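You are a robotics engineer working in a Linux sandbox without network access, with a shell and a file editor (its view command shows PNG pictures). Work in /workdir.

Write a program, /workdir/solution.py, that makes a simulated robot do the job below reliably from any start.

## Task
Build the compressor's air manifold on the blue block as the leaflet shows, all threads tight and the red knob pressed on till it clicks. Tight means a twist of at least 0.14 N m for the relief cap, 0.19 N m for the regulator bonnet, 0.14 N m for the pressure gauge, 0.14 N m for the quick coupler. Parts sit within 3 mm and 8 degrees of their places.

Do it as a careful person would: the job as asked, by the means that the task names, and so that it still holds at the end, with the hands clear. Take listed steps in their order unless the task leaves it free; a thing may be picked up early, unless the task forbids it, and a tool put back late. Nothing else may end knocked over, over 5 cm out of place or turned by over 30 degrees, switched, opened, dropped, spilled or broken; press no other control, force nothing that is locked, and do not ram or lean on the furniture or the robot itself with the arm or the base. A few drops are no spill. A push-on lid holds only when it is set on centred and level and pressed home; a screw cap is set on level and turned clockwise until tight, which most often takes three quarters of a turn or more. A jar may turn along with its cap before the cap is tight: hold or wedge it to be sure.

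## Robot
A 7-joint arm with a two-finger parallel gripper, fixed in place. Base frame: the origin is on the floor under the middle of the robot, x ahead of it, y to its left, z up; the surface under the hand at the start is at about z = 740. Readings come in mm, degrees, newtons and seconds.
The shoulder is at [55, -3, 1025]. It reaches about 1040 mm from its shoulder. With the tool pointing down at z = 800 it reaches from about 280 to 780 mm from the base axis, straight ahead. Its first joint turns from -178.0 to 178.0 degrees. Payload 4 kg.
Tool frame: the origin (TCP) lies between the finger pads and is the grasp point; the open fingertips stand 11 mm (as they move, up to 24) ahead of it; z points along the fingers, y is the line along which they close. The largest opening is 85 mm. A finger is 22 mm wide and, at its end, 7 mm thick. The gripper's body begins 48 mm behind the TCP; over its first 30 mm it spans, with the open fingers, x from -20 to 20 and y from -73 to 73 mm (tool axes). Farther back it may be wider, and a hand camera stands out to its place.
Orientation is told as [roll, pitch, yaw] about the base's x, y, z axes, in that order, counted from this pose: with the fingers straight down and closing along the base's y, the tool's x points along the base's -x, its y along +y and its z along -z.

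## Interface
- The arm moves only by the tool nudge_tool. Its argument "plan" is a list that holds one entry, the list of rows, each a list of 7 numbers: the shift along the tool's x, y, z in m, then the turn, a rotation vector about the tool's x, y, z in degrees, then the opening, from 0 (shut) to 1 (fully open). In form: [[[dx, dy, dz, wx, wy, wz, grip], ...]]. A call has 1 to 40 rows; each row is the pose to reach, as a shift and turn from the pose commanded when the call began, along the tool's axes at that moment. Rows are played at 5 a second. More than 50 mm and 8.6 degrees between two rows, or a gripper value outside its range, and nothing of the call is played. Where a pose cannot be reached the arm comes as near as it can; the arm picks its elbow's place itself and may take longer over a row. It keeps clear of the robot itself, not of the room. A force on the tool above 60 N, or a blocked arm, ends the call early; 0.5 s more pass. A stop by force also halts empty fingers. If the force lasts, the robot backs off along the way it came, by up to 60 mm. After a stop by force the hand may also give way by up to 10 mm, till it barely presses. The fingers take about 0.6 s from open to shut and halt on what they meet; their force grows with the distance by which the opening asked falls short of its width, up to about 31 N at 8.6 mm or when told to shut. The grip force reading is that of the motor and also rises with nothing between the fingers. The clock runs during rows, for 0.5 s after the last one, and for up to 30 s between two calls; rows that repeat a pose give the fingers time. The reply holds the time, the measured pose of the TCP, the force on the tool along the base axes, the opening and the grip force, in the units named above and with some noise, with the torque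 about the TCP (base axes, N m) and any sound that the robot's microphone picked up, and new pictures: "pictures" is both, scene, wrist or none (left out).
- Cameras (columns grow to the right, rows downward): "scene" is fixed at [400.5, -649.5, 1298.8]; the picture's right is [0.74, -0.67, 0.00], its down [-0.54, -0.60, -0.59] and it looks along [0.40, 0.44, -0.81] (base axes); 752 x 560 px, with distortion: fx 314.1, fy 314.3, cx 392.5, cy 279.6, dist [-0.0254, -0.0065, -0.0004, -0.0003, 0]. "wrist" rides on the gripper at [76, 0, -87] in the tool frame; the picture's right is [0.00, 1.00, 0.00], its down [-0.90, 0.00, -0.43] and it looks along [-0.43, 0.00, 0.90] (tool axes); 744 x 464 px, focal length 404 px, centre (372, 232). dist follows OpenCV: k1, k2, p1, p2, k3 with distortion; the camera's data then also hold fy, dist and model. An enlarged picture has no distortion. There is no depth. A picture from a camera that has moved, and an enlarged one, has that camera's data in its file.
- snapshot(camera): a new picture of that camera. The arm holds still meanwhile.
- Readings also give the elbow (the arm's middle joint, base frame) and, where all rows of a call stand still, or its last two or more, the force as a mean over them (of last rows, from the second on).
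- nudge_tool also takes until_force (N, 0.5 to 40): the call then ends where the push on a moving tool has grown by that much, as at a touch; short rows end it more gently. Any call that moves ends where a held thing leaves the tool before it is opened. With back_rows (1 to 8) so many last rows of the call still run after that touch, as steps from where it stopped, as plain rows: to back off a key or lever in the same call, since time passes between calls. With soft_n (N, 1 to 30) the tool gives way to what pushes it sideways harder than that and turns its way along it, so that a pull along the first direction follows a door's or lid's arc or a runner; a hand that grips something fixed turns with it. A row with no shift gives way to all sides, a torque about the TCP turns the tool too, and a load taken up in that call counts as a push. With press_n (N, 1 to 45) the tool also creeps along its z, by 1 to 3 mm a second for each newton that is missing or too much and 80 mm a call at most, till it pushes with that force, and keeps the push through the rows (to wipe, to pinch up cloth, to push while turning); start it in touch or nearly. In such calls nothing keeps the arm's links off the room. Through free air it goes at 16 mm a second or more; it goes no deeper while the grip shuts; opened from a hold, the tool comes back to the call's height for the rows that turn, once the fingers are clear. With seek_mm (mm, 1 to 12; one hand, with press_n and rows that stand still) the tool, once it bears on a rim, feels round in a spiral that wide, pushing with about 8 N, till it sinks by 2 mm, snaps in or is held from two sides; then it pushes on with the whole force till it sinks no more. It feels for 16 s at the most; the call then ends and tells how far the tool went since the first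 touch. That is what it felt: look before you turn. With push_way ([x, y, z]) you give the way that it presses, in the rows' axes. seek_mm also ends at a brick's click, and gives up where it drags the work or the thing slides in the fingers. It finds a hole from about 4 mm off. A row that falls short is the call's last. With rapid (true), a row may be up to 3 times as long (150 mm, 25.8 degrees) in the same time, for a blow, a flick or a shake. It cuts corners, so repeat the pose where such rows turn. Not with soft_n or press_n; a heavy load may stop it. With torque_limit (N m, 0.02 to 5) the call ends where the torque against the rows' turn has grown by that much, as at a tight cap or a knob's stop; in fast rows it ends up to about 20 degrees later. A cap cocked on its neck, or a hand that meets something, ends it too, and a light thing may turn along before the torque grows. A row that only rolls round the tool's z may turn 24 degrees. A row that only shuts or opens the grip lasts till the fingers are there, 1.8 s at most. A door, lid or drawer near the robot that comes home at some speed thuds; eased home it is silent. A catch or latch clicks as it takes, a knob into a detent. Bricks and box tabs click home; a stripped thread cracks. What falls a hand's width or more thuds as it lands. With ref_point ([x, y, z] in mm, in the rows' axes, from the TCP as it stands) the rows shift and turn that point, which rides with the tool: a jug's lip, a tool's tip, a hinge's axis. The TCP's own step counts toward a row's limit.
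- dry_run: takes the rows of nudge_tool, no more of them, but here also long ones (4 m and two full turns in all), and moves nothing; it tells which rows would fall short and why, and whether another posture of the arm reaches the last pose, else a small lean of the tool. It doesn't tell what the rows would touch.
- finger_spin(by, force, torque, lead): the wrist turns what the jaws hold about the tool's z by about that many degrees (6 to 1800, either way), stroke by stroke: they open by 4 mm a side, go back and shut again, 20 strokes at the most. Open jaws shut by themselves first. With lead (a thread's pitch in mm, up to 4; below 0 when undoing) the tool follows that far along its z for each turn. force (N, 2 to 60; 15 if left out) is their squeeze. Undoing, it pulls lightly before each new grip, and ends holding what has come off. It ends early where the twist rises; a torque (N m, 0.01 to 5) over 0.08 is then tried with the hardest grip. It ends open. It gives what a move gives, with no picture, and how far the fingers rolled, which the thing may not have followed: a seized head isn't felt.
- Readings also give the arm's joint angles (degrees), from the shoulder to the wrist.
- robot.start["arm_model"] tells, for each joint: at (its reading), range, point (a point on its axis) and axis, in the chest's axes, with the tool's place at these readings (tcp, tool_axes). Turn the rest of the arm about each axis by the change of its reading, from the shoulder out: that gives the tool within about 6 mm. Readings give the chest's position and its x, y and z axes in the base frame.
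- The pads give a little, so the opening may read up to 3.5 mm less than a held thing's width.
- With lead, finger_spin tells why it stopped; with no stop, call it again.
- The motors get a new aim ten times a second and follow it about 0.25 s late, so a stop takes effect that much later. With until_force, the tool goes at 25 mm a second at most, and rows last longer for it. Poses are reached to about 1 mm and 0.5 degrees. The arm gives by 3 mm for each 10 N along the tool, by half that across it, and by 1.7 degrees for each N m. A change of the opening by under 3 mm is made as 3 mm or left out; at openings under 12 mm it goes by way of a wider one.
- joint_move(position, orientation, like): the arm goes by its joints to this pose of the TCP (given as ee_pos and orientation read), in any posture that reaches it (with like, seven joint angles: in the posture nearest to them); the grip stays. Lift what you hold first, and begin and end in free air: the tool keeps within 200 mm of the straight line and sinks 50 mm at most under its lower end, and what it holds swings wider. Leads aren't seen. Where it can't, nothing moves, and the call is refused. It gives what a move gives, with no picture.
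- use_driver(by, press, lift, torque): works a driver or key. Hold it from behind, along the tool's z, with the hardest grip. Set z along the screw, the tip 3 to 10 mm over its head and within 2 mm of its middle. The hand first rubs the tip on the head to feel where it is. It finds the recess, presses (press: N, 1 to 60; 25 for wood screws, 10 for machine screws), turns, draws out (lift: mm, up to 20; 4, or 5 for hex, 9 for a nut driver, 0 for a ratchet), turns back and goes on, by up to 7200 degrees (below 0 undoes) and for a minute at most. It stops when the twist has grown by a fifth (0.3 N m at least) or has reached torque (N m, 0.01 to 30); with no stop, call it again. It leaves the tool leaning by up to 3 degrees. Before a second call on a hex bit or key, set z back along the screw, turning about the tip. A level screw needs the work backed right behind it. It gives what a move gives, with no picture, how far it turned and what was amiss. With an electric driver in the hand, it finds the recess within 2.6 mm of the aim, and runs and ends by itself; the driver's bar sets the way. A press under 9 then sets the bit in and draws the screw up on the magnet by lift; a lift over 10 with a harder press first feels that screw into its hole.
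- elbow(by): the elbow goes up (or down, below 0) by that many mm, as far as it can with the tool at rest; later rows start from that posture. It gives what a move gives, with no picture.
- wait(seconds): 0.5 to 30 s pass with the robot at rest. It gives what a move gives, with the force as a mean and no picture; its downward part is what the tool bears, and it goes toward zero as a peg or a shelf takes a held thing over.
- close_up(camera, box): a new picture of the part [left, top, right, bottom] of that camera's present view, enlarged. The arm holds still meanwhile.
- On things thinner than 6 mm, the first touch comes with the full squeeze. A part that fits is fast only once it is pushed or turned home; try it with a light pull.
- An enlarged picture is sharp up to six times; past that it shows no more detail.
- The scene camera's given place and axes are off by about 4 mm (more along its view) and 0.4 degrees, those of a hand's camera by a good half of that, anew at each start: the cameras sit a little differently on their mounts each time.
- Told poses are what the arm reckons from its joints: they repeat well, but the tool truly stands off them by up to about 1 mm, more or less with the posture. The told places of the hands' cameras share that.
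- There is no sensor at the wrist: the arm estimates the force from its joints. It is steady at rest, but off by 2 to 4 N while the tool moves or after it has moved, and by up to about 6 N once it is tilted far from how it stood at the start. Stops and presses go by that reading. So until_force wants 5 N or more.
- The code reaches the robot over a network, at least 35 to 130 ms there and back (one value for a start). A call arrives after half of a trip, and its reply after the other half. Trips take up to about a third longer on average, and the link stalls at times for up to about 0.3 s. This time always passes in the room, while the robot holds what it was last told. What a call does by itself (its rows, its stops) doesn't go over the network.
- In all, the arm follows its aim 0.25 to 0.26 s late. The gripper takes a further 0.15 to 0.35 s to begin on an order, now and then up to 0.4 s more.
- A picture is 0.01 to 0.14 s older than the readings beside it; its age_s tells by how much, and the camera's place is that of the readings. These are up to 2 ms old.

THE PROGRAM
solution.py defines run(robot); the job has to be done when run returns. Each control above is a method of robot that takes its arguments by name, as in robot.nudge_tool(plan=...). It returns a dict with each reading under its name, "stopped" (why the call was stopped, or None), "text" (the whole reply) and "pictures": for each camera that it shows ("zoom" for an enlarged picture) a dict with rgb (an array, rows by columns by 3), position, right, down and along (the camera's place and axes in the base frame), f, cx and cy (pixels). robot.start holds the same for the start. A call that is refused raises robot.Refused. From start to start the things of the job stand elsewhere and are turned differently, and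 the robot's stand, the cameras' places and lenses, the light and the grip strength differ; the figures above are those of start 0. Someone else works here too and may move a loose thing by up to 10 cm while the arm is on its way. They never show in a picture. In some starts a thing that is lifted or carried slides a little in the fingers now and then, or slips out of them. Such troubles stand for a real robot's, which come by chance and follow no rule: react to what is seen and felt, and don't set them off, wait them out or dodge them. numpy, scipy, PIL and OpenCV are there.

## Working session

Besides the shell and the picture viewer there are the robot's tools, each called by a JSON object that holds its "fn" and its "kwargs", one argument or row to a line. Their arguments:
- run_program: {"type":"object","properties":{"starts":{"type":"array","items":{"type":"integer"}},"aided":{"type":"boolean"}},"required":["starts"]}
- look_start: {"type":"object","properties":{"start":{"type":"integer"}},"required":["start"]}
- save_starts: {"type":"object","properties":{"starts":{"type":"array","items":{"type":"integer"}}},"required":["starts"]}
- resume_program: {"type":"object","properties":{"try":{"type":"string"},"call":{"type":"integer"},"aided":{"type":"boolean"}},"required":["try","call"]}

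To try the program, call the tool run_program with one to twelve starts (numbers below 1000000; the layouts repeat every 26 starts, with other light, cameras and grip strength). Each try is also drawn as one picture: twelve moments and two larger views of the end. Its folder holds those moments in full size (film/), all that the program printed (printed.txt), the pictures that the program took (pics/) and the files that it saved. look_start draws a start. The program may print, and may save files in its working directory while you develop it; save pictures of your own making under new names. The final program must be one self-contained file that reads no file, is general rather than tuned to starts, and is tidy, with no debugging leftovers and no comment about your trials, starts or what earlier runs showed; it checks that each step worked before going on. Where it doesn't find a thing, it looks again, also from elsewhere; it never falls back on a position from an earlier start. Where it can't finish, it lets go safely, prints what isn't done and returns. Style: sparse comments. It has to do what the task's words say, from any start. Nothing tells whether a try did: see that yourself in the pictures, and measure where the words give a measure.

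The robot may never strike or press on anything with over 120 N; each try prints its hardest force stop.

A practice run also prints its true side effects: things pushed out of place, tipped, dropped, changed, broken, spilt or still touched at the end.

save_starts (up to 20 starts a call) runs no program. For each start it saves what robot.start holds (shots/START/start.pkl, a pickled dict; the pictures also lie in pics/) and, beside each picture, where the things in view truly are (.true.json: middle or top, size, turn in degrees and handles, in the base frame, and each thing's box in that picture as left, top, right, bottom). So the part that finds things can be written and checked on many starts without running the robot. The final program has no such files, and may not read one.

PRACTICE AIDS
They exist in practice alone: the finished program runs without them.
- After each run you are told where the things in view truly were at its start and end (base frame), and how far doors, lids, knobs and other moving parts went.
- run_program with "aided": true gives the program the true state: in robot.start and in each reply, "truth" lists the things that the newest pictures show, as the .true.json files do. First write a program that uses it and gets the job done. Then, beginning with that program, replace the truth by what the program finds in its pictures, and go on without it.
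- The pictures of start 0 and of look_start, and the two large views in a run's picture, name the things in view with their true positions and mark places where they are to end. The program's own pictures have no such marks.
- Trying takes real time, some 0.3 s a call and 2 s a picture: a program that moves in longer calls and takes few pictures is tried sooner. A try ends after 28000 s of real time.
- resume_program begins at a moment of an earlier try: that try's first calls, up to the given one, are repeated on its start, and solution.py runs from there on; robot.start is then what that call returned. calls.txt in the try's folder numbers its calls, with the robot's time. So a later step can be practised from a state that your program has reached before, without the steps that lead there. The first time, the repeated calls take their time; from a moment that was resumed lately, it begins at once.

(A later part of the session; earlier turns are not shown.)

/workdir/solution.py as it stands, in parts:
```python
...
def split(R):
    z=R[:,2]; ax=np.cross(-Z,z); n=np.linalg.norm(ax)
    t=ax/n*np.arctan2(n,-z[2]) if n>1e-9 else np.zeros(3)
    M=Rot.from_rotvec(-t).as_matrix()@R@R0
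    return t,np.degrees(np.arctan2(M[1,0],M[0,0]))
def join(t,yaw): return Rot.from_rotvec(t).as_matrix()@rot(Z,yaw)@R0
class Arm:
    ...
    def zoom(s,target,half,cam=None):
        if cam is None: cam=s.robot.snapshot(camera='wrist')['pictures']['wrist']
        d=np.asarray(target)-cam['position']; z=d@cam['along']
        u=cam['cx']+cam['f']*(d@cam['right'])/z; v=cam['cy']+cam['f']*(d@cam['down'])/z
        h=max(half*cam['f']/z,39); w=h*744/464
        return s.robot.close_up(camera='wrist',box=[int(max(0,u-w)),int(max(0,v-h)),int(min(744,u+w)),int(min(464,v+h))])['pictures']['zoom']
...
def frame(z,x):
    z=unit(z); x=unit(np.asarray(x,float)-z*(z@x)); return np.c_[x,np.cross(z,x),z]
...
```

View /workdir/pics/m.png

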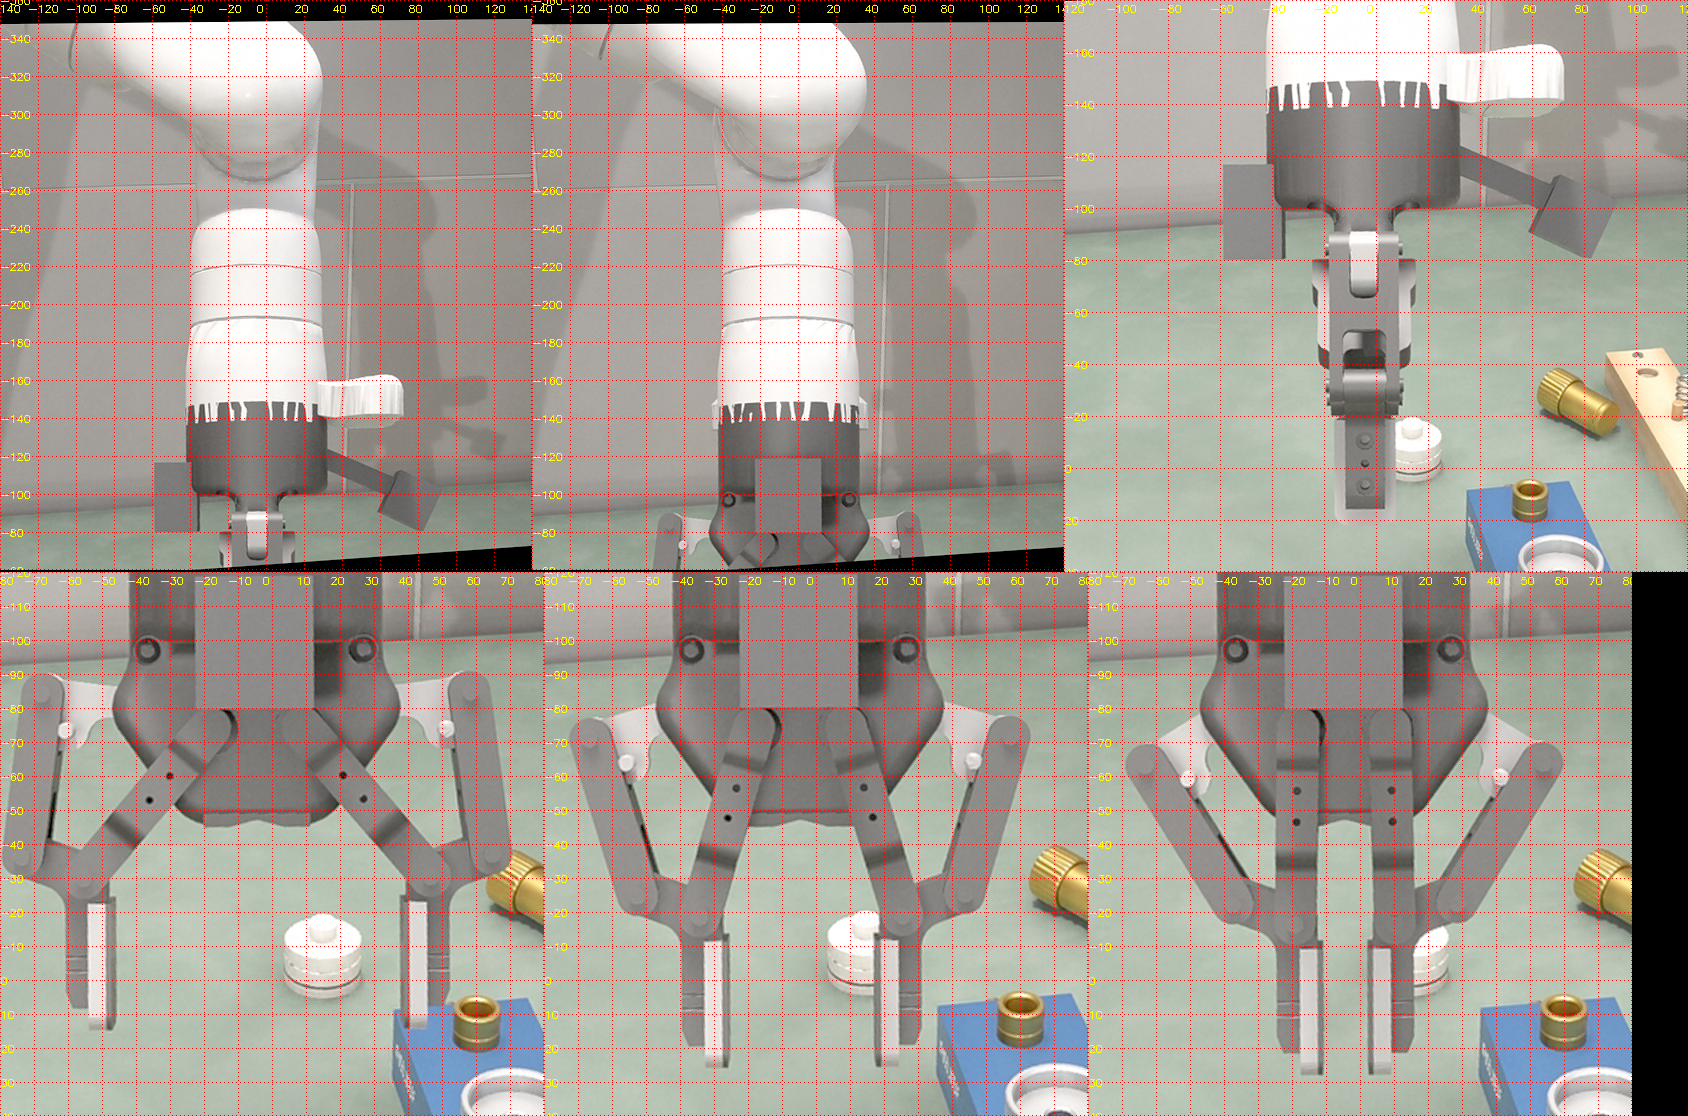

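```bash
cd /workdir; df -h . | tail -1
mkdir -p src; cat > src/00_head.py <<'E'
"""Builds the air manifold: finds the block and the parts with the hand camera, then fits them in the leaflet's order."""
import cv2
import numpy as np
from scipy import ndimage
from scipy.spatial.transform import Rotation

# Lengths are in mm, angles in degrees, forces in N, torques in N m.
X, Y, Z = np.eye(3)
TOOL_DOWN = np.diag([-1.0, 1.0, -1.0])
CAMERA_AT = np.array([76.0, 0.0, -87.0])
CAMERA_ALONG = np.array([-0.43, 0.0, 0.903])
TABLE_GUESS = 740.0

BLOCK_HALF = np.array([152.5, 30.0])
BLOCK_HEIGHT = 36.0
RIM_HEIGHT = 14.0
# Ports: place along the block, height and radius of the mouth's edge.
PORTS = {
    'outer': (-127.5, 0.0, 7.97),
    'inner': (-77.6, 0.0, 7.97),
    'gauge': (-17.6, 0.0, 6.28),
    'regulator': (58.4, RIM_HEIGHT, 19.65),
    'relief': (124.8, RIM_HEIGHT, 7.78),
}


class Trouble(Exception):
    pass


def unit(v):
    v = np.asarray(v, float)
    return v / np.maximum(np.linalg.norm(v, axis=-1, keepdims=True), 1e-12)


def norm(v):
    return np.linalg.norm(v, axis=-1)


def rotation(vector):
    return Rotation.from_rotvec(np.array(vector, float), degrees=True).as_matrix()


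def rotation_vector(matrix):
    return Rotation.from_matrix(matrix).as_rotvec(degrees=True)


def angle_between(a, b):
    return np.degrees(np.arccos(np.clip((unit(a) * unit(b)).sum(-1), -1, 1)))


def wrap(angle):
    return (angle + 180) % 360 - 180


def heading(yaw):
    yaw = np.radians(yaw)
    return np.stack([np.cos(yaw), np.sin(yaw), np.zeros_like(yaw)], -1)


def yaw_of(v):
    return np.degrees(np.arctan2(v[..., 1], v[..., 0]))


def frame_along(z, near_x=None):
    z = unit(z)
    if near_x is None or norm(np.cross(z, near_x)) < 1e-6:
        near_x = X if abs(z[0]) < 0.9 else Y
    x = unit(near_x - z * (z @ near_x))
    return np.column_stack([x, np.cross(z, x), z])


def tool_frame(yaw, pitch=0.0):
    return rotation(Z * yaw) @ TOOL_DOWN @ rotation(Y * pitch)


def lattice(*axes):
    return np.stack(np.meshgrid(*axes, indexing='ij'), -1).reshape(-1, len(axes))


def span(low, high, step):
    return np.linspace(low, high, max(2, int(np.ceil(abs(high - low) / step)) + 1))


E
cat > src/10_view.py <<'E'
# ---------------------------------------------------------------- pictures

class View:
    """A picture with its camera; mount is the hand camera's error (shift and turn in its own axes)."""

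    def __init__(self, picture, mount=np.zeros(6), gap=None):
        self.f, self.cx, self.cy = picture['f'], picture['cx'], picture['cy']
        self.rgb = np.ascontiguousarray(picture['rgb'][..., :3])
        if picture.get('dist') is not None:
            lens = np.array([[self.f, 0, self.cx], [0, picture.get('fy', self.f), self.cy], [0, 0, 1]])
            self.rgb = cv2.undistort(self.rgb, lens, np.array(picture['dist'], float))
        self.height, self.width = self.rgb.shape[:2]
        self.told_at = np.array(picture['position'], float)
        axes = np.column_stack([picture['right'], picture['down'], picture['along']])
        self.told_axes = Rotation.from_matrix(axes).as_matrix()
        self.set_mount(mount)
        self.tone = cv2.GaussianBlur(self.rgb.astype(np.float32), (0, 0), 0.8)
        self.free = np.ones((self.height, self.width), bool)
        if gap is not None:
            self.mask_fingers(gap)

    def set_mount(self, mount):
        self.at = self.told_at + self.told_axes @ mount[:3]
        self.axes = self.told_axes @ rotation(mount[3:])

    def mask_fingers(self, gap):
        along = unit(CAMERA_ALONG)
        tool = self.told_axes @ np.array([Y, np.cross(along, Y), along])
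        tcp = self.told_at - tool @ CAMERA_AT
        mask = np.zeros((self.height, self.width), np.uint8)
        for link in finger_links(gap, grow=0.4):
            cv2.fillConvexPoly(mask, cv2.convexHull(self.project(tcp + link @ tool.T).round().astype(np.int32)), 1)
        self.free = mask == 0

    def project(self, points):
        local = (points - self.at) @ self.axes
        return local[..., :2] / np.maximum(local[..., 2:], 1.0) * self.f + [self.cx, self.cy]

    def scale(self, point):
        return self.f / np.maximum((point - self.at) @ self.axes[:, 2], 1.0)

    def on_level(self, pixels, z):
        flat = (np.asarray(pixels, float) - [self.cx, self.cy]) / self.f
        rays = np.concatenate([flat, np.ones_like(flat[..., :1])], -1) @ self.axes.T
        return self.at + rays * ((z - self.at[2]) / np.minimum(rays[..., 2:], -1e-3))

    def lookup(self, pixels):
        """Rows, columns and whether the pixels are in sight."""
        u, v = np.rint(pixels[..., 0]).astype(int), np.rint(pixels[..., 1]).astype(int)
        inside = (u >= 1) & (u < self.width - 1) & (v >= 1) & (v < self.height - 1)
        u, v = np.clip(u, 0, self.width - 1), np.clip(v, 0, self.height - 1)
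        return v, u, inside & self.free[v, u]

    def find_edges(self, points, tangents, reach):
        """The strongest edge near each model point: its offset in mm, its strength and the offset's gradient."""
        pixels = self.project(points)
        along = unit(self.project(points + 0.05 * tangents) - pixels)
        normal = np.column_stack([-along[:, 1], along[:, 0]])
        scale = self.scale(points)
        reach = max(reach * np.median(scale), 1.5)
        steps = np.arange(-np.ceil(reach) - 2, np.ceil(reach) + 2.1, 0.5)
        line = pixels[:, None] + normal[:, None] * steps[:, None]
        profile = 0
        for side in (-1.5, 0.0, 1.5):
            at = (line + side * along[:, None]).astype(np.float32)
            profile = profile + cv2.remap(self.tone, at[..., 0], at[..., 1], cv2.INTER_LINEAR) / 3
        change = profile[:, 2:] - profile[:, :-2]
        grey = change.mean(-1, keepdims=True)
        slope = np.sqrt(grey[..., 0] ** 2 + 3 * ((change - grey) ** 2).sum(-1))
        slope = slope * self.lookup(line[:, 1:-1])[2]
        left, mid, right = slope[:, :-2], slope[:, 1:-1], slope[:, 2:]
        steps = steps[2:-2]
        merit = np.sqrt(mid) * np.exp(-0.5 * (steps / reach) ** 2) * (mid >= left) * (mid > right) * (left * right > 0)
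        rows, best = np.arange(len(points)), merit.argmax(1)
        a, b, c = left[rows, best], mid[rows, best], right[rows, best]
        offset = steps[best] + 0.25 * (a - c) / np.minimum(a - 2 * b + c, -1e-6)
        found = (merit[rows, best] > 0) & self.lookup(pixels)[2]
        flat = (pixels - [self.cx, self.cy]) / self.f
        gradient = np.column_stack([normal, -(normal * flat).sum(1)]) @ self.axes.T
        return np.where(found, offset / scale, 0.0), b * found, gradient


def circle(centre, radius, count=48):
    angles = np.arange(count) * 360.0 / count
    return centre + radius * heading(angles), heading(angles + 90)


def robust_solve(jacobian, offset, weight, reach, prior, pull):
    """Reweighted least squares step with a Gaussian prior."""
    step = np.zeros(jacobian.shape[1])
    for _ in range(5):
        w = weight / (1 + ((offset - jacobian @ step) / (0.4 * reach)) ** 2) ** 2
        step = np.linalg.solve((jacobian * w[:, None]).T @ jacobian + prior, (jacobian.T * w) @ offset + prior @ pull)
    return step


# ---------------------------------------------------------------- the block

class Block:
    """Middle of the top face, and the heading from the couplers' end to the relief valve's."""

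    def __init__(self, centre, yaw):
        self.centre, self.yaw = np.array(centre, float), yaw

    @property
    def axes(self):
        return rotation(Z * self.yaw)

    @property
    def table(self):
        return self.centre[2] - BLOCK_HEIGHT

    def place(self, local):
        return self.centre + np.asarray(local, float) @ self.axes.T

    def port(self, name):
        return self.place(X * PORTS[name][0])

    def edges(self, ports):
        pieces = [circle(np.array([PORTS[n][0], 0, PORTS[n][1]]), PORTS[n][2]) for n in ports]
        for side in (-1, 1):
            for run, across, k in ((X, Y, 0), (Y, X, 1)):
                steps = span(2 - BLOCK_HALF[k], BLOCK_HALF[k] - 2, 2.0)[:, None]
                pieces.append((steps * run + side * BLOCK_HALF[1 - k] * across, np.tile(run, (len(steps), 1))))
        points, tangents = (np.vstack(p) for p in zip(*pieces))
        return self.place(points), tangents @ self.axes.T


def blue_mask(rgb):
    r, g, b = cv2.split(cv2.GaussianBlur(rgb.astype(np.float32), (0, 0), 1.0))
    return (b > 1.45 * r + 8) & (b > 1.1 * g)


def spot_block(view):
    """A first guess of the block from a picture that shows all of it."""
    level = TABLE_GUESS + BLOCK_HEIGHT
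    blue = blue_mask(view.rgb)
    labels, count = ndimage.label(ndimage.binary_opening(blue))
    best, best_miss = None, 45.0
    for index in np.nonzero(np.bincount(labels.ravel())[1:] > 150)[0] + 1:
        pixels = np.argwhere(labels == index)[:, ::-1]
        flat = view.on_level(pixels, level)[:, :2].astype(np.float32)
        corners = cv2.boxPoints(cv2.minAreaRect(flat))
        length, width = sorted((corners[1] - corners[0], corners[2] - corners[1]), key=norm, reverse=True)
        middle = np.append(corners.mean(0), level)
        # The sides show too and shift the outline toward the camera.
        skirt = (middle - view.at) * BLOCK_HEIGHT / (view.at[2] - level + BLOCK_HEIGHT) * [1, 1, 0]
        miss = sum(abs(norm(side) - 2 * half - abs(unit(side) @ skirt[:2]))
                   for side, half in ((length, BLOCK_HALF[0]), (width, BLOCK_HALF[1])))
        if miss < best_miss:
            best, best_miss = Block(middle + skirt / 2, float(yaw_of(length))), miss
    if best is not None:
        cups = [circle(best.place([side * PORTS['regulator'][0], 0, 8]), 13)[0] for side in (1, -1)]
        covered = [blue[view.lookup(view.project(cup))[:2]].mean() for cup in cups]
        best.yaw += 180 * (covered[0] > covered[1])
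    return best


def fit_block(block, views, mount, reaches, ports=tuple(PORTS), slack=(30, 30, 3, 10), mount_slack=(1e-3, 1e-3)):
    """Fits the block, and the camera's mount with it, to the edges; gives the share of edges that agree."""
    block, mount = Block(block.centre, block.yaw), np.array(mount, float)
    prior = np.diag(1 / np.concatenate([slack, np.repeat(mount_slack, 3)]) ** 2)
    moved = np.zeros(10)
    for reach in reaches:
        points, tangents = block.edges(ports)
        rows = []
        for view in views:
            view.set_mount(mount)
            offset, strength, gradient = view.find_edges(points, tangents, reach)
            turn = np.radians(np.cross(points - block.centre, gradient)[:, 2])
            swing = np.radians(np.cross(points - view.at, gradient))
            weight = strength / (strength + 6) * min(1.0, view.scale(block.centre) / 3)
            seen = view.lookup(view.project(points))[2]
            rows.append(np.column_stack([gradient, turn, -gradient @ view.axes, -swing @ view.axes, offset, weight])[seen])
        rows = np.vstack(rows)
        step = robust_solve(rows[:, :10], rows[:, 10], rows[:, 11], reach, prior, -moved)
        moved += step
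        block.centre += step[:3]
        block.yaw += step[3]
        mount += step[4:]
    for view in views:
        view.set_mount(mount)
    agree = (abs(rows[:, 10] - rows[:, :10] @ step) < 0.5) & (rows[:, 11] > 0.1)
    return block, mount, agree.mean() if len(rows) > 60 else 0.0


E
cat > src/05_hand.py <<'E'
# ---------------------------------------------------------------- the gripper's shape

def tip_ahead(gap):
    return 10.2 + 57.15 * (np.sqrt(1 - ((gap / 2 - 5) / 57.15) ** 2) - 0.755)


def finger_bars(gap):
    """One finger's links as bars in the tool's yz plane: both ends, half thickness, half width along x."""
    y, z = gap / 2, tip_ahead(gap)
    knuckle = np.interp(gap, (0, 43, 85), (55, 61, 62)), np.interp(gap, (0, 43, 85), (-63, -75, -87))
    return [((y + 3.5, z - 3.5), (y + 3.5, z - 34), 3.5, 11.0),
            ((y + 9.5, z - 9.5), (y + 9.5, z - 40), 3.5, 7.5),
            ((y + 8, z - 45), (y + 25.5, z - 51), 6.5, 14.0),
            ((y + 7.5, z - 44), (13, -77), 6.0, 19.5),
            ((y + 25.5, z - 51), knuckle, 6.5, 14.0)]


def finger_links(gap, grow=0.0, step=1e3):
    """Points on each link of both fingers, in the tool frame."""
    links = []
    for start, end, thick, wide in finger_bars(gap):
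        start, end = np.array([0, *start]), np.array([0, *end])
        along, length = unit(end - start), norm(end - start)
        thick, wide = thick + grow, wide + grow
        grid = lattice(span(-wide, wide, step), (-thick, thick), span(-thick, length + thick, step))
        points = start + grid @ np.array([X, np.cross(along, X), along])
        links += [points, points * [1, -1, 1]]
    return links


E
cat > dev/t_block.py <<'E'
import sys,pickle,glob
exec(''.join(open(f).read() for f in sorted(glob.glob('src/[01]*.py'))))
for s in range(13):
    st=pickle.load(open(f'shots/{s}/start.pkl','rb'))
    v=View(st['pictures']['scene']); b=spot_block(v)
    if b is None: print(s,None); continue
    b2,_,q=fit_block(b,[v],np.zeros(6),(10,6,4,3),slack=(30,30,.01,10))
    T=np.array([t['centre'] for t in st.get('truth',__import__('json').load(open(f'shots/{s}/pics/000_scene.true.json'))['things'])][:11])
    L=(T-b2.centre)@b2.axes
    print(s,b.centre.round(),round(b.yaw,1),b2.centre.round(),round(b2.yaw,1),round(q,2),L.min(0).round(),L.max(0).round())
E
python3 dev/t_block.py
```

```text
/dev/vda        252G  1.6G   80G   2% /
0 [ 599. -125.  776.] 89.7 [ 595. -132.  776.] 90.2 0.54 [-339. -267.  -30.] [286.  74.   4.]
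1 None
2 [606. -21. 776.] 89.9 [603. -28. 776.] 90.1 0.48 [-389. -135.  -24.] [358. 145.   4.]
3 [ 602. -231.  776.] 89.8 [ 599. -236.  776.] 89.8 0.6 [-325. -180.  -24.] [340.  58.   4.]
4 [ 608. -121.  776.] 89.4 [ 605. -129.  776.] 89.5 0.47 [-345. -221.  -30.] [337. 119.   4.]
5 [609.  68. 776.] 90.0 [606.  64. 776.] 90.2 0.31 [-337. -180.  -24.] [368. 156.   4.]
6 [617. -82. 776.] 89.1 [614. -86. 776.] 89.6 0.5 [-338. -160.  -24.] [307.  40.   4.]
7 [ 613. -175.  776.] 89.7 [ 610. -181.  776.] 89.7 0.38 [-365. -249.  -24.] [350. 157.   4.]
8 [ 606. -137.  776.] 90.1 [ 603. -139.  776.] 90.4 0.29 [-359. -188.  -24.] [391.  69.   4.]
9 [602. -31. 776.] 89.9 [598. -37. 776.] 90.3 0.56 [-369. -176.  -24.] [276.  79.   4.]
10 [ 597. -231.  776.] 90.3 [ 593. -234.  776.] 90.3 0.42 [-312. -196.  -24.] [304. 108.   4.]
11 [605.  66. 776.] 90.4 [603.  71. 776.] 90.3 0.59 [-308. -241.  -24.] [309.  98.   4.]
12 [608. -30. 776.] 89.6 [605. -37. 776.] 89.9 0.57 [-297. -206.  -30.] [271. 177.   4.]
```

```bash
cd /workdir; python3 - <<'E'
import pickle,numpy as np
st=pickle.load(open('shots/1/start.pkl','rb'));im=st['pictures']['scene']['rgb']
print(im[375,325],im[345,380],im[320,420],im[450,100],im[500,20],im[300,300],im[200,500])
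E
sed -i 's/return (b > 1.45 \* r + 8) & (b > 1.1 \* g)/return (b > 1.3 * r + 8) \& (b > 1.08 * g)/' src/10_view.py; python3 dev/t_block.py | head -3
cat > src/30_arm.py <<'E'
# ---------------------------------------------------------------- the arm

def split_lean(frame):
    """A tool frame as its lean from straight down (a rotation vector) and its yaw."""
    axis = np.cross(-Z, frame[:, 2])
    lean = unit(axis) * angle_between(-Z, frame[:, 2])
    return lean, float(yaw_of((rotation(-lean) @ frame @ TOOL_DOWN)[:, 0]))


class Arm:
    def __init__(self, robot):
        self.robot = robot
        self.read(robot.start)
        self.aim, self.aim_frame = self.at.copy(), self.frame.copy()
        self.opening = min(self.gap, 85.0)
        self.mount = np.zeros(6)
        model = robot.start['arm_model']
        self.shoulder = np.array(robot.start['chest position']) + model['point'][1]

    def read(self, reply):
        self.reply = reply
        self.at = np.array(reply['ee_pos'], float)
        self.frame = Rotation.from_euler('xyz', reply['orientation'], degrees=True).as_matrix() @ TOOL_DOWN
        self.gap = reply['finger_gap']
        self.joints = np.array(reply['joint angles'], float)
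        self.force = np.array(reply.get('mean force', reply['contact_force']), float)
        self.torque = np.array(reply['ft_torque'], float)
        return reply

    def rows(self, poses, openings=None):
        openings = [self.opening] * len(poses) if openings is None else openings
        return [[float(v) for v in (*((at - self.aim) @ self.aim_frame / 1000),
                                    *rotation_vector(self.aim_frame.T @ frame), np.clip(opening / 85, 0, 1))]
                for (at, frame), opening in zip(poses, openings)]

    def play(self, poses, openings=None, **options):
        """Runs the poses as rows; gives the reason if the call was stopped."""
        reply = self.read(self.robot.nudge_tool(plan=[self.rows(poses, openings)], **options))
        self.aim, self.aim_frame = poses[-1]
        if openings is not None:
            self.opening = openings[-1]
        if reply['stopped'] or 'press_n' in options or self.off(*poses[-1]) > 4:
            self.aim, self.aim_frame = self.at.copy(), self.frame.copy()
        return reply['stopped']

    def off(self, at, frame):
        return max(norm(at - self.at), 2 * norm(rotation_vector(self.frame.T @ frame)))

    def line(self, at, frame=None, step=45.0, turn=8.0):
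        frame = self.aim_frame if frame is None else frame
        shift, spin = at - self.aim, rotation_vector(self.aim_frame.T @ frame)
        count = int(max(1, np.ceil(norm(shift) / step), np.ceil(norm(spin) / turn)))
        return [(self.aim + shift * k / count, self.aim_frame @ rotation(spin * k / count)) for k in range(1, count + 1)]

    def follow(self, poses, **options):
        for k in range(0, len(poses), 20):
            stopped = self.play(poses[k:k + 20], **options)
            if stopped:
                return stopped

    def move(self, at, frame=None, step=45.0, rest=0, **options):
        poses = self.line(at, frame, step)
        return self.follow(poses + poses[-1:] * rest, **options)

    def bearing(self, at):
        return float(yaw_of(at - self.shoulder))

    def swing(self, start, end, wrist):
        """Poses from start to end that turn the way the last joint's range allows; wrist is that joint at the start."""
        (lean0, yaw0), (lean1, yaw1) = split_lean(start[1]), split_lean(end[1])
        spin0 = wrist + wrap(yaw0 - self.bearing(start[0]) - 180 - wrist)
        spin1 = wrap(yaw1 - self.bearing(end[0]) - 180)
        turn = spin1 - spin0 + self.bearing(end[0]) - self.bearing(start[0])
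        count = int(max(1, np.ceil(norm(end[0] - start[0]) / 45), np.ceil((abs(turn) + norm(lean1 - lean0)) / 8.3)))
        return [(start[0] + (end[0] - start[0]) * k, rotation(lean0 + (lean1 - lean0) * k) @ tool_frame(yaw0 + turn * k))
                for k in np.arange(1, count + 1) / count]

    def fly(self, at, frame):
        poses = self.swing((self.aim, self.aim_frame), (at, frame), self.joints[6])
        return self.follow(poses + poses[-1:])

    def look(self, target=None, half=None):
        """The hand camera's picture, or the part of it that shows half mm round the target."""
        if target is None:
            picture = self.robot.snapshot(camera='wrist')['pictures']['wrist']
            self.lens = picture['f'], picture['cx'], picture['cy'], picture['rgb'].shape[1::-1]
            return View(picture, self.mount, self.gap)
        f, cx, cy, size = self.lens
        along = unit(CAMERA_ALONG)
        local = np.array([Y, np.cross(along, Y), along]) @ ((target - self.at) @ self.frame - CAMERA_AT) - self.mount[:3]
        size = np.array(size, float)
        box = size * np.clip(2 * half * f / local[2] / size[1], 1 / 6, 1)
        corner = np.clip(local[:2] / local[2] * f + [cx, cy] - box / 2, 0, size - box)
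        reply = self.robot.close_up(camera='wrist', box=[int(round(v)) for v in (*corner, *(corner + box))])
        return View(reply['pictures']['zoom'], self.mount, self.gap)


def camera_pose(target, distance, frame):
    """The tool's pose that puts the target in the middle of the hand camera's picture."""
    return target - frame @ (unit(CAMERA_ALONG) * distance + CAMERA_AT), frame


E
cat > build.sh <<'E'
#!/bin/bash
# ./build.sh [extra main]
cd /workdir
if [ -n "$1" ]; then cat src/[0-8]*.py "$@" > solution.py; else cat src/*.py > solution.py; fi
python3 -m py_compile solution.py && wc -l solution.py
E
chmod +x build.sh
cat > dev/collect.py <<'E'
import pickle, time
def pack(v,**k):
    return dict(png=cv2.imencode('.png',v.rgb)[1].tobytes(),position=v.told_at,right=v.told_axes[:,0],down=v.told_axes[:,1],along=v.told_axes[:,2],f=v.f,cx=v.cx,cy=v.cy,**k)
def run(robot):
    t0=time.time()
    arm=Arm(robot); arm.look(); truth={}
    sv=View(robot.start['pictures']['scene']); block=spot_block(sv)
    block=fit_block(block,[sv],np.zeros(6),(10,6,4,3),slack=(30,30,.01,10))[0]
    log=dict(survey=[],cal=[],parts=[],truth=robot.start['truth'],block0=(block.centre,block.yaw))
    def fly(at,fr):
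        st=arm.fly(at,fr); print('fly',arm.reply['t'],(arm.at-at).round(1),rotation_vector(fr.T@arm.frame).round(1),arm.joints,st)
    arm.move(arm.aim*[1,1,0]+Z*1060)
    side=1 if (arm.at-block.centre)@block.axes[:,0]>0 else -1
    V=[]
    for u,v,yaw in [(300,100,90),(100,100,90),(-100,100,90),(-300,100,90),(-300,-80,90),(-100,-80,90),(100,-80,90),(300,-80,90)]:
        fly(*camera_pose(block.place([u*side,v,-36]),390,tool_frame(block.yaw+yaw,25)))
        V.append(arm.look()); log['survey'].append(pack(V[-1],gap=arm.gap))
    block=fit_block(block,V,np.zeros(6),(12,8,5,3,2),mount_slack=(2.5,.3))[0]
    for u,yaw,pitch in ((70*side,170,10),(-70*side,90,-5),(-70*side,0,25),(70*side,10,-10)):
        t=block.place([u,0,0])
        fly(*camera_pose(t,270,tool_frame(block.yaw+yaw,pitch)))
        V.append(arm.look(t,75)); log['cal'].append(pack(V[-1],gap=arm.gap))
    block,arm.mount,q=fit_block(block,V,np.zeros(6),(5,4,3,2,1.5,1,.7,.5),mount_slack=(2.5,.3))
    print('block',block.centre.round(2),round(block.yaw,2),arm.mount.round(2),q)
    log['block']=(block.centre,block.yaw); log['mount']=arm.mount
    for t in sorted(robot.start['truth'][:11],key=lambda t:t['centre'][1]):
        c=np.array(t['centre']); b=arm.bearing(c); far=norm((c-arm.shoulder)[:2])>720
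        for yaw,pitch in ((b+180,25),(b+130,25 if far else -5)):
            fly(*camera_pose(c,330 if far else 270,tool_frame(yaw,pitch)))
            log['parts'].append(pack(arm.look(c,55),gap=arm.gap,truth=t))
    pickle.dump(log,open('log.pkl','wb')); print('real',time.time()-t0)
E
./build.sh dev/collect.py
```

```text
[193 254 255] [196 255 255] [158 229 255] [150 177 178] [148 180 186] [174 202 193] [122 144 134]
0 [ 598. -125.  776.] 90.2 [ 595. -132.  776.] 90.2 0.54 [-339. -267.  -30.] [286.  74.   4.]
1 [ 339. -519.  776.] 45.5 [ 336. -521.  776.] 44.8 0.7 [-323. -144.  -24.] [335. 106.   4.]
2 [606. -20. 776.] 89.9 [603. -28. 776.] 90.1 0.49 [-389. -135.  -24.] [358. 145.   4.]
433 solution.py
```

{"fn": "run_program", "kwargs": {
  "starts": [0,1,2,3,4,5,6,7,8,9,11,12],
  "aided": true
}}

```text
start 0: the program ran to its end; ended at 100 s after 71 calls; force stops 0; side effects: none; picture: runs/010_start0/film.png
truly, at the start (base frame, mm): relief poppet middle [521.0, -45.0, 746.0], turned -92.0 degrees; small spring middle [719.0, 103.0, 776.0], turned -160.0 degrees; valve pin middle [861.0, 155.0, 755.0], turned -132.0 degrees; regulator piston middle [789.0, 153.0, 756.0], turned -33.0 degrees; large spring middle [725.0, 1.0, 780.0], turned 176.0 degrees; relief cap middle [591.0, 87.0, 753.0], turned -44.0 degrees; regulator bonnet middle [734.0, -137.0, 763.0], turned -162.0 degrees; regulator knob middle [654.0, -145.0, 752.0], turned 52.0 degrees; pressure gauge middle [596.0, -336.0, 760.0], turned 133.0 degrees; quick coupler middle [687.0, -451.0, 752.0], turned -28.0 degrees; quick coupler middle [537.0, -471.0, 752.0], turned 113.0 degrees
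truly, at the end (base frame, mm): relief poppet middle [521.0, -45.0, 746.0], turned -92.0 degrees; small spring middle [719.0, 103.0, 776.0], turned -160.0 degrees; valve pin middle [861.0, 155.0, 755.0], turned -132.0 degrees; regulator piston middle [789.0, 153.0, 756.0], turned -33.0 degrees; large spring middle [725.0, 1.0, 780.0], turned 176.0 degrees; relief cap middle [591.0, 87.0, 753.0], turned -44.0 degrees; regulator bonnet middle [734.0, -137.0, 763.0], turned -162.0 degrees; regulator knob middle [654.0, -145.0, 752.0], turned 52.0 degrees; pressure gauge middle [596.0, -336.0, 760.0], turned 133.0 degrees; quick coupler middle [687.0, -451.0, 752.0], turned -28.0 degrees; quick coupler middle [537.0, -471.0, 752.0], turned 113.0 degrees; manifold leaflet middle [911.0, -109.0, 873.0], turned -91.0 degrees
.   29.2] None
fly 25.6 [-0.4 -0.3 -0.7] [-0.2 -0.   0.1] [-48.   55.3 -60.4  62.5  36.2  82.1  78.2] None
fly 28.9 [ 0.3  0.4 -0.4] [-0.2 -0.2  0.1] [-18.2  53.8 -35.6  50.5  27.7  87.6  -8.8] None
fly 32.5 [ 0.7  0.  -0.4] [0.3 0.  0.1] [   6.1   40.    -7.9   75.2   30.9   73.2 -113.6] None
fly 35.3 [1.  0.7 0.5] [0.  0.  0.2] [-36.3  55.2 -21.1  44.2   8.8  88.2 -57.8] None
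block [ 603.93 -131.74  776.75] 90.07 [ 2.19  0.37  1.74 -0.31  0.04  0.06] 0.7609371760315157
fly 38.3 [-0.   0.5  0.3] [ 0.  -0.3  0.2] [-60.4  39.1 -26.1  86.4  29.4  35.4 -22.1] None
fly 41.2 [-1.4  5.6  0. ] [ 1.1  1.4 -2.6] [-49.6  74.5 -15.7   2.2  12.1 105.1 -43.5] None
fly 45.0 [-1.  -0.8 -1.2] [0.1 0.  0. ] [-45.5  48.4 -23.   55.   21.8  54.8 -10.6] None
fly 47.6 [-0.4  0.3 -0.5] [0.2 0.  0. ] [-25.9  60.1  -1.7  26.9  23.2  80.5 -61.5] None
fly 50.5 [-0.4 -0.1 -1. ] [-0.  0.  0.] [-48.4  33.9 -24.7  94.3  27.4  31.5 -21.8] None
fly 53.3 [-0.4 -0.5 -0.9] [ 0.  -0.2  0. ] [-40.6  63.5 -16.   26.5  10.4  94.3 -48.4] None
fly 56.5 [ 0.3 -0.1 -0.1] [-0.1  0.2  0.1] [-31.3  32.4 -25.8  99.2  30.5  28.5 -25.4] None
fly 59.4 [-0.4 -0.7 -1. ] [0.1 0.2 0. ] [-24.5  58.4 -18.3  39.9  11.8  86.3 -50.2] None
fly 62.4 [-0.3  0.2 -0.1] [-0.1  0.1  0. ] [-27.1  40.4 -27.1  82.2  29.7  38.2 -21.5] None
fly 65.1 [-8.9  7.6  0.2] [ 2.9  3.5 -7.6] [-16.1  73.7 -18.3   2.   14.6 103.3 -39.1] None
fly 68.7 [-0.7  0.8 -0. ] [-0.1  0.2 -0.3] [-23.3  16.1 -21.1 126.5  25.8  14.5 -24.5] None
fly 71.5 [-0.1  0.1 -0.5] [-0.3 -0.1  0. ] [-21.7  37.4 -15.7  83.5   6.7  64.  -49.5] None
fly 74.5 [ 0.1  0.4 -0.6] [-0.4 -0.1 -0.1] [-15.1  36.2 -25.3  85.7  26.3  38.1 -19.9] None
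fly 77.4 [-5.3  2.9 -0.2] [ 1.5  1.7 -3.5] [ -5.1  71.5 -15.1   3.9  11.3 105.9 -43.1] None
fly 80.8 [-0.5  0.1  0.2] [-0.1 -0.1  0. ] [ -4.7  23.1 -18.4 112.9  21.7  21.4 -19.9] None
fly 83.7 [-1.   0.3 -0.5] [-0.2  0.  -0.1] [ -1.9  45.8 -10.9  64.8   4.5  73.6 -47.8] None
fly 86.5 [-0.4  0.4 -0.5] [-0.2 -0.3 -0.1] [ -2.6  35.7 -19.   85.5  20.2  36.8 -15.2] None
fly 89.4 [-6.8  2.4 -0.7] [ 1.3  1.6 -3.8] [  4.1  72.4  -8.5   2.3   5.  106.7 -42.6] None
fly 92.4 [0.4 0.2 0.2] [-0.3  0.1 -0. ] [  6.2  42.7 -11.8  62.9  11.5  50.3  -6.7] None
fly 95.0 [0.1 0.7 0.9] [0.1 0.1 0.1] [ 25.8  53.6  10.3  39.8  13.5  73.9 -61. ] None
fly 97.8 [ 0.5 -0.1  0.3] [-0.1  0.2 -0. ] [ 8.1 54.6 -9.  38.6  8.7 62.  -3. ] None
fly 100.4 [-3.3 -7.3 -0.5] [  5.9  -1.5 -12.6] [ 18.2  70.7   6.2   1.7   9.6  89.8 -40.6] None
real 143.21144127845764

start 1: the program ran to its end; ended at 104 s after 71 calls; force stops 0; side effects: none; picture: runs/010_start1/film.png
truly, at the start (base frame, mm): relief poppet middle [335.0, -593.0, 753.0], turned 25.0 degrees; small spring middle [532.0, -473.0, 776.0], turned 136.0 degrees; valve pin middle [391.0, -547.0, 755.0], turned 103.0 degrees; regulator piston middle [259.0, -486.0, 756.0], turned -6.0 degrees; large spring middle [512.0, -523.0, 780.0], turned 136.0 degrees; relief cap middle [624.0, -336.0, 753.0], turned -179.0 degrees; regulator bonnet middle [32.0, -673.0, 763.0], turned 144.0 degrees; regulator knob middle [127.0, -758.0, 752.0], turned 13.0 degrees; pressure gauge middle [195.0, -584.0, 760.0], turned 30.0 degrees; quick coupler middle [243.0, -695.0, 753.0], turned -104.0 degrees; quick coupler middle [452.0, -609.0, 752.0], turned 1.0 degrees
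truly, at the end (base frame, mm): relief poppet middle [335.0, -593.0, 753.0], turned 25.0 degrees; small spring middle [532.0, -473.0, 776.0], turned 136.0 degrees; valve pin middle [391.0, -547.0, 755.0], turned 103.0 degrees; regulator piston middle [259.0, -486.0, 756.0], turned -6.0 degrees; large spring middle [512.0, -523.0, 780.0], turned 136.0 degrees; relief cap middle [624.0, -336.0, 753.0], turned -179.0 degrees; regulator bonnet middle [32.0, -673.0, 763.0], turned 144.0 degrees; regulator knob middle [127.0, -758.0, 752.0], turned 13.0 degrees; pressure gauge middle [195.0, -584.0, 760.0], turned 30.0 degrees; quick coupler middle [243.0, -695.0, 753.0], turned -104.0 degrees; quick coupler middle [452.0, -609.0, 752.0], turned 1.0 degrees; manifold leaflet middle [542.0, -755.0, 873.0], turned -135.0 degrees
 24.0 [-0.6  0.5  0.9] [-0.2  0.  -0.1] [-89.7  56.4 -50.5  51.6  30.1  85.3  88.2] None
fly 27.4 [-0.4  0.8 -0.1] [ 0.1 -0.1  0. ] [-63.   56.3 -28.   42.3  23.   90.3  -0.5] None
fly 31.1 [-0.2  0.5  0.6] [ 0.1 -0.1  0. ] [ -39.7   41.    -0.6   72.6   26.7   71.  -105.6] None
fly 33.4 [-0.2 -0.5 -0.5] [-0.1 -0.1  0.2] [-79.9  63.4 -15.   25.3   5.5  98.4 -52.4] None
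block [ 335.14 -521.62  776.91] 45.04 [-0.13 -0.78 -0.12 -0.09 -0.02 -0.15] 0.850713976633492
fly 36.8 [0.  0.7 0.1] [0.2 0.  0.1] [-94.3  46.2 -20.8  58.6  19.3  52.8 -10.1] None
fly 39.5 [ 0.6  0.  -0.7] [0.2 0.2 0.1] [-74.   56.9   1.7  33.7  20.6  76.9 -62.3] None
fly 42.7 [ 0.   0.6 -0.4] [-0.   0.2  0.1] [-86.8  43.6 -21.1  76.   23.8  38.8 -16.2] None
fly 45.3 [ 6.6 21.1  0.6] [  4.7   6.6 -13.9] [-79.2  74.4 -15.1   2.2  11.8  98.8 -33.1] None
fly 48.3 [-0.4  0.5  1.4] [ 0.2  0.1 -0.1] [-99.8  36.2 -11.6  85.7  12.   34.   -8.3] None
fly 51.4 [3.7 6.7 1.2] [ 1.8  1.9 -4.4] [-97.1  73.3  -1.7   2.1  -2.  105.5 -41.5] None
fly 56.1 [-0.6  0.1 -1.2] [-0.1  0.1 -0.3] [-62.6  39.7  -9.8  69.4   8.9  46.4  -4.9] None
fly 58.8 [-0.3  0.3 -1.6] [ 0.1  0.  -0.2] [-40.9  49.7  14.3  49.4  10.8  68.4 -60.5] None
fly 62.1 [-0.1  0.6 -0.9] [-0.2  0.1  0. ] [-71.1  34.6  -9.2  91.1  11.   29.9  -8.4] None
fly 65.2 [-0.5  0.9 -1.6] [-0.   0.2 -0. ] [-70.1  70.3   0.9  11.3  -4.3 101.9 -45. ] None
fly 68.3 [-0.3  1.2 -0.7] [ 0.1  0.1 -0.1] [-83.2  27.9  -8.2 101.6   8.4  25.8  -6.3] None
fly 71.2 [-0.5 -0.2 -1.1] [-0.   0.3 -0.1] [-81.2  54.5   3.8  44.5  -6.3  84.6 -42.1] None
fly 74.5 [-0.2  0.9 -2. ] [ 0.1  0.1 -0.2] [-65.6  32.9  -9.7  94.1  10.7  28.6  -7.8] None
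fly 77.6 [-0.4  0.9 -2.4] [-0.4  0.1 -0.1] [-63.6  64.7   1.4  23.7  -4.4  95.5 -44.3] None
fly 80.8 [ 0.1  1.4 -1.7] [ 0.1 -0.1 -0.1] [-55.7  37.3 -10.8  80.4  10.6  38.2  -7.1] None
fly 83.8 [-3.2 15.1 -0.9] [ 3.3  4.4 -9.4] [-53.3  72.1  -0.6   1.9  -2.7 104.  -37.1] None
fly 87.3 [-0.2  1.3  0.2] [-0.1  0.2 -0.1] [-71.8  20.1  -4.8 115.8   4.8  19.1  -3.5] None
fly 90.2 [-0.2  0.9 -0.2] [0.2 0.  0.1] [-71.1  42.9   5.6  68.8  -7.7  72.2 -39.2] None
fly 93.5 [ 0.1  0.4 -0.5] [-0.  -0.2  0. ] [-51.   34.7  -9.4  85.6   9.5  35.5  -6.8] None
fly 96.7 [-1.5  7.4 -0.9] [ 1.5  1.8 -4.2] [-49.7  72.1   0.3   2.6  -3.8 106.4 -41.8] None
fly 100.2 [-0.  -0.4  0.1] [-0.1 -0.3  0.2] [-33.1  34.6  -3.2  89.9   3.4  30.8  -2.4] None
fly 103.5 [-0.9 -0.6  0.2] [0.  0.2 0. ] [-35.7  74.    7.3   2.3 -10.7 107.1 -45.4] None
real 149.9651415348053

start 2: the program ran to its end; ended at 104 s after 71 calls; force stops 0; side effects: none; picture: runs/010_start2/film.png
truly, at the start (base frame, mm): relief poppet middle [738.0, 330.0, 753.0], turned 46.0 degrees; small spring middle [736.0, 205.0, 776.0], turned -176.0 degrees; valve pin middle [654.0, -90.0, 755.0], turned -160.0 degrees; regulator piston middle [458.0, 111.0, 756.0], turned -15.0 degrees; large spring middle [729.0, 94.0, 780.0], turned 178.0 degrees; relief cap middle [623.0, 280.0, 753.0], turned 115.0 degrees; regulator bonnet middle [539.0, -367.0, 763.0], turned -142.0 degrees; regulator knob middle [649.0, -417.0, 752.0], turned -148.0 degrees; pressure gauge middle [652.0, 178.0, 760.0], turned 14.0 degrees; quick coupler middle [542.0, -219.0, 752.0], turned -29.0 degrees; quick coupler middle [683.0, -16.0, 752.0], turned -151.0 degrees
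truly, at the end (base frame, mm): relief poppet middle [738.0, 330.0, 753.0], turned 46.0 degrees; small spring middle [736.0, 205.0, 776.0], turned -176.0 degrees; valve pin middle [654.0, -90.0, 755.0], turned -160.0 degrees; regulator piston middle [458.0, 111.0, 756.0], turned -15.0 degrees; large spring middle [729.0, 94.0, 780.0], turned 178.0 degrees; relief cap middle [623.0, 280.0, 753.0], turned 115.0 degrees; regulator bonnet middle [539.0, -367.0, 763.0], turned -142.0 degrees; regulator knob middle [649.0, -417.0, 752.0], turned -148.0 degrees; pressure gauge middle [652.0, 178.0, 760.0], turned 14.0 degrees; quick coupler middle [542.0, -219.0, 752.0], turned -29.0 degrees; quick coupler middle [683.0, -16.0, 752.0], turned -151.0 degrees
2 [0.3 0.1 0. ] [-0.1 -0.1 -0.2] [ 12.3  36.8  22.6  77.6 -24.9  68.9  95.5] None
fly 29.6 [ 0.9  0.4 -0.5] [ 0.2 -0.  -0.2] [  6.2  54.1  43.5  51.1 -32.   89.5  26.5] None
fly 33.3 [0.2 0.4 0.1] [ 0.3 -0.1 -0.2] [ 40.8  57.7  77.9  79.  -34.5  72.4 -60.5] None
fly 35.4 [ 0.6  0.7 -0.2] [ 0.2 -0.2 -0.1] [ 18.8  50.6  58.8  71.3 -49.2  87.3 -42.5] None
block [604.89 -33.11 777.04] 90.04 [-0.4  -1.8  -0.21 -0.08  0.11  0.07] 0.8358662613981763
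fly 38.9 [0.5 0.3 0.4] [ 0.  0. -0.] [-10.   49.2  50.4  76.7 -52.7  49.7  34.6] None
fly 42.0 [-8.6 22.   0.8] [  4.8   6.9 -14.5] [-37.7  73.8  52.4   2.  -55.  100.  -32. ] None
fly 45.0 [ 0.1 -0.3  0.6] [ 0.   0.2 -0.2] [ -4.5  34.4  50.7 101.9 -50.8  38.2  43.5] None
fly 47.9 [ 0.  -0.9 -0.3] [-0.1 -0.1 -0.3] [-27.1  61.2  55.3  42.6 -48.2  95.6 -26.2] None
fly 51.0 [-0.1 -0.1  0.1] [ 0.2  0.2 -0.3] [  9.6  25.5  46.8 116.5 -50.   28.   47.9] None
fly 54.0 [-0.3 -0.8 -0.3] [-0.1  0.  -0.1] [ -5.   53.   57.6  68.7 -44.5  84.4 -15.7] None
fly 57.3 [ 0.  -0.5  0.6] [-0.1 -0.   0.2] [ 21.1  33.2  44.9 102.8 -47.6  34.7  41.2] None
fly 60.3 [-0.2 -0.7  0.4] [-0.   0.1 -0. ] [  2.1  60.3  52.9  45.3 -46.   93.  -25.7] None
fly 63.4 [-0.8 -0.2  0.6] [-0.2  0.1 -0.2] [ 26.7  35.8  44.1  98.8 -47.6  36.1  40.2] None
fly 66.3 [ 0.1 -0.5  0.2] [ 0.2  0.2 -0. ] [  5.9  63.6  51.7  35.9 -47.3  96.  -29.7] None
fly 69.5 [-1.  -0.1 -0.2] [ 0.   0.  -0.2] [ 34.   39.9  45.7  85.6 -44.6  45.2  33.7] None
fly 72.9 [-9.2  2.3  0. ] [ 2.2  2.7 -4.9] [  4.8  71.5  62.2   2.3 -65.  107.5 -40.5] None
fly 76.8 [-0.7 -0.6  1.1] [ 0.2 -0.  -0.3] [ 78.9  17.5  79.4 135.5 -57.8  27.   62.4] None
fly 79.8 [-0.4 -0.9  0.3] [-0.1  0.1 -0.2] [ 50.1  49.   76.9  95.8 -48.9  81.3   2.1] None
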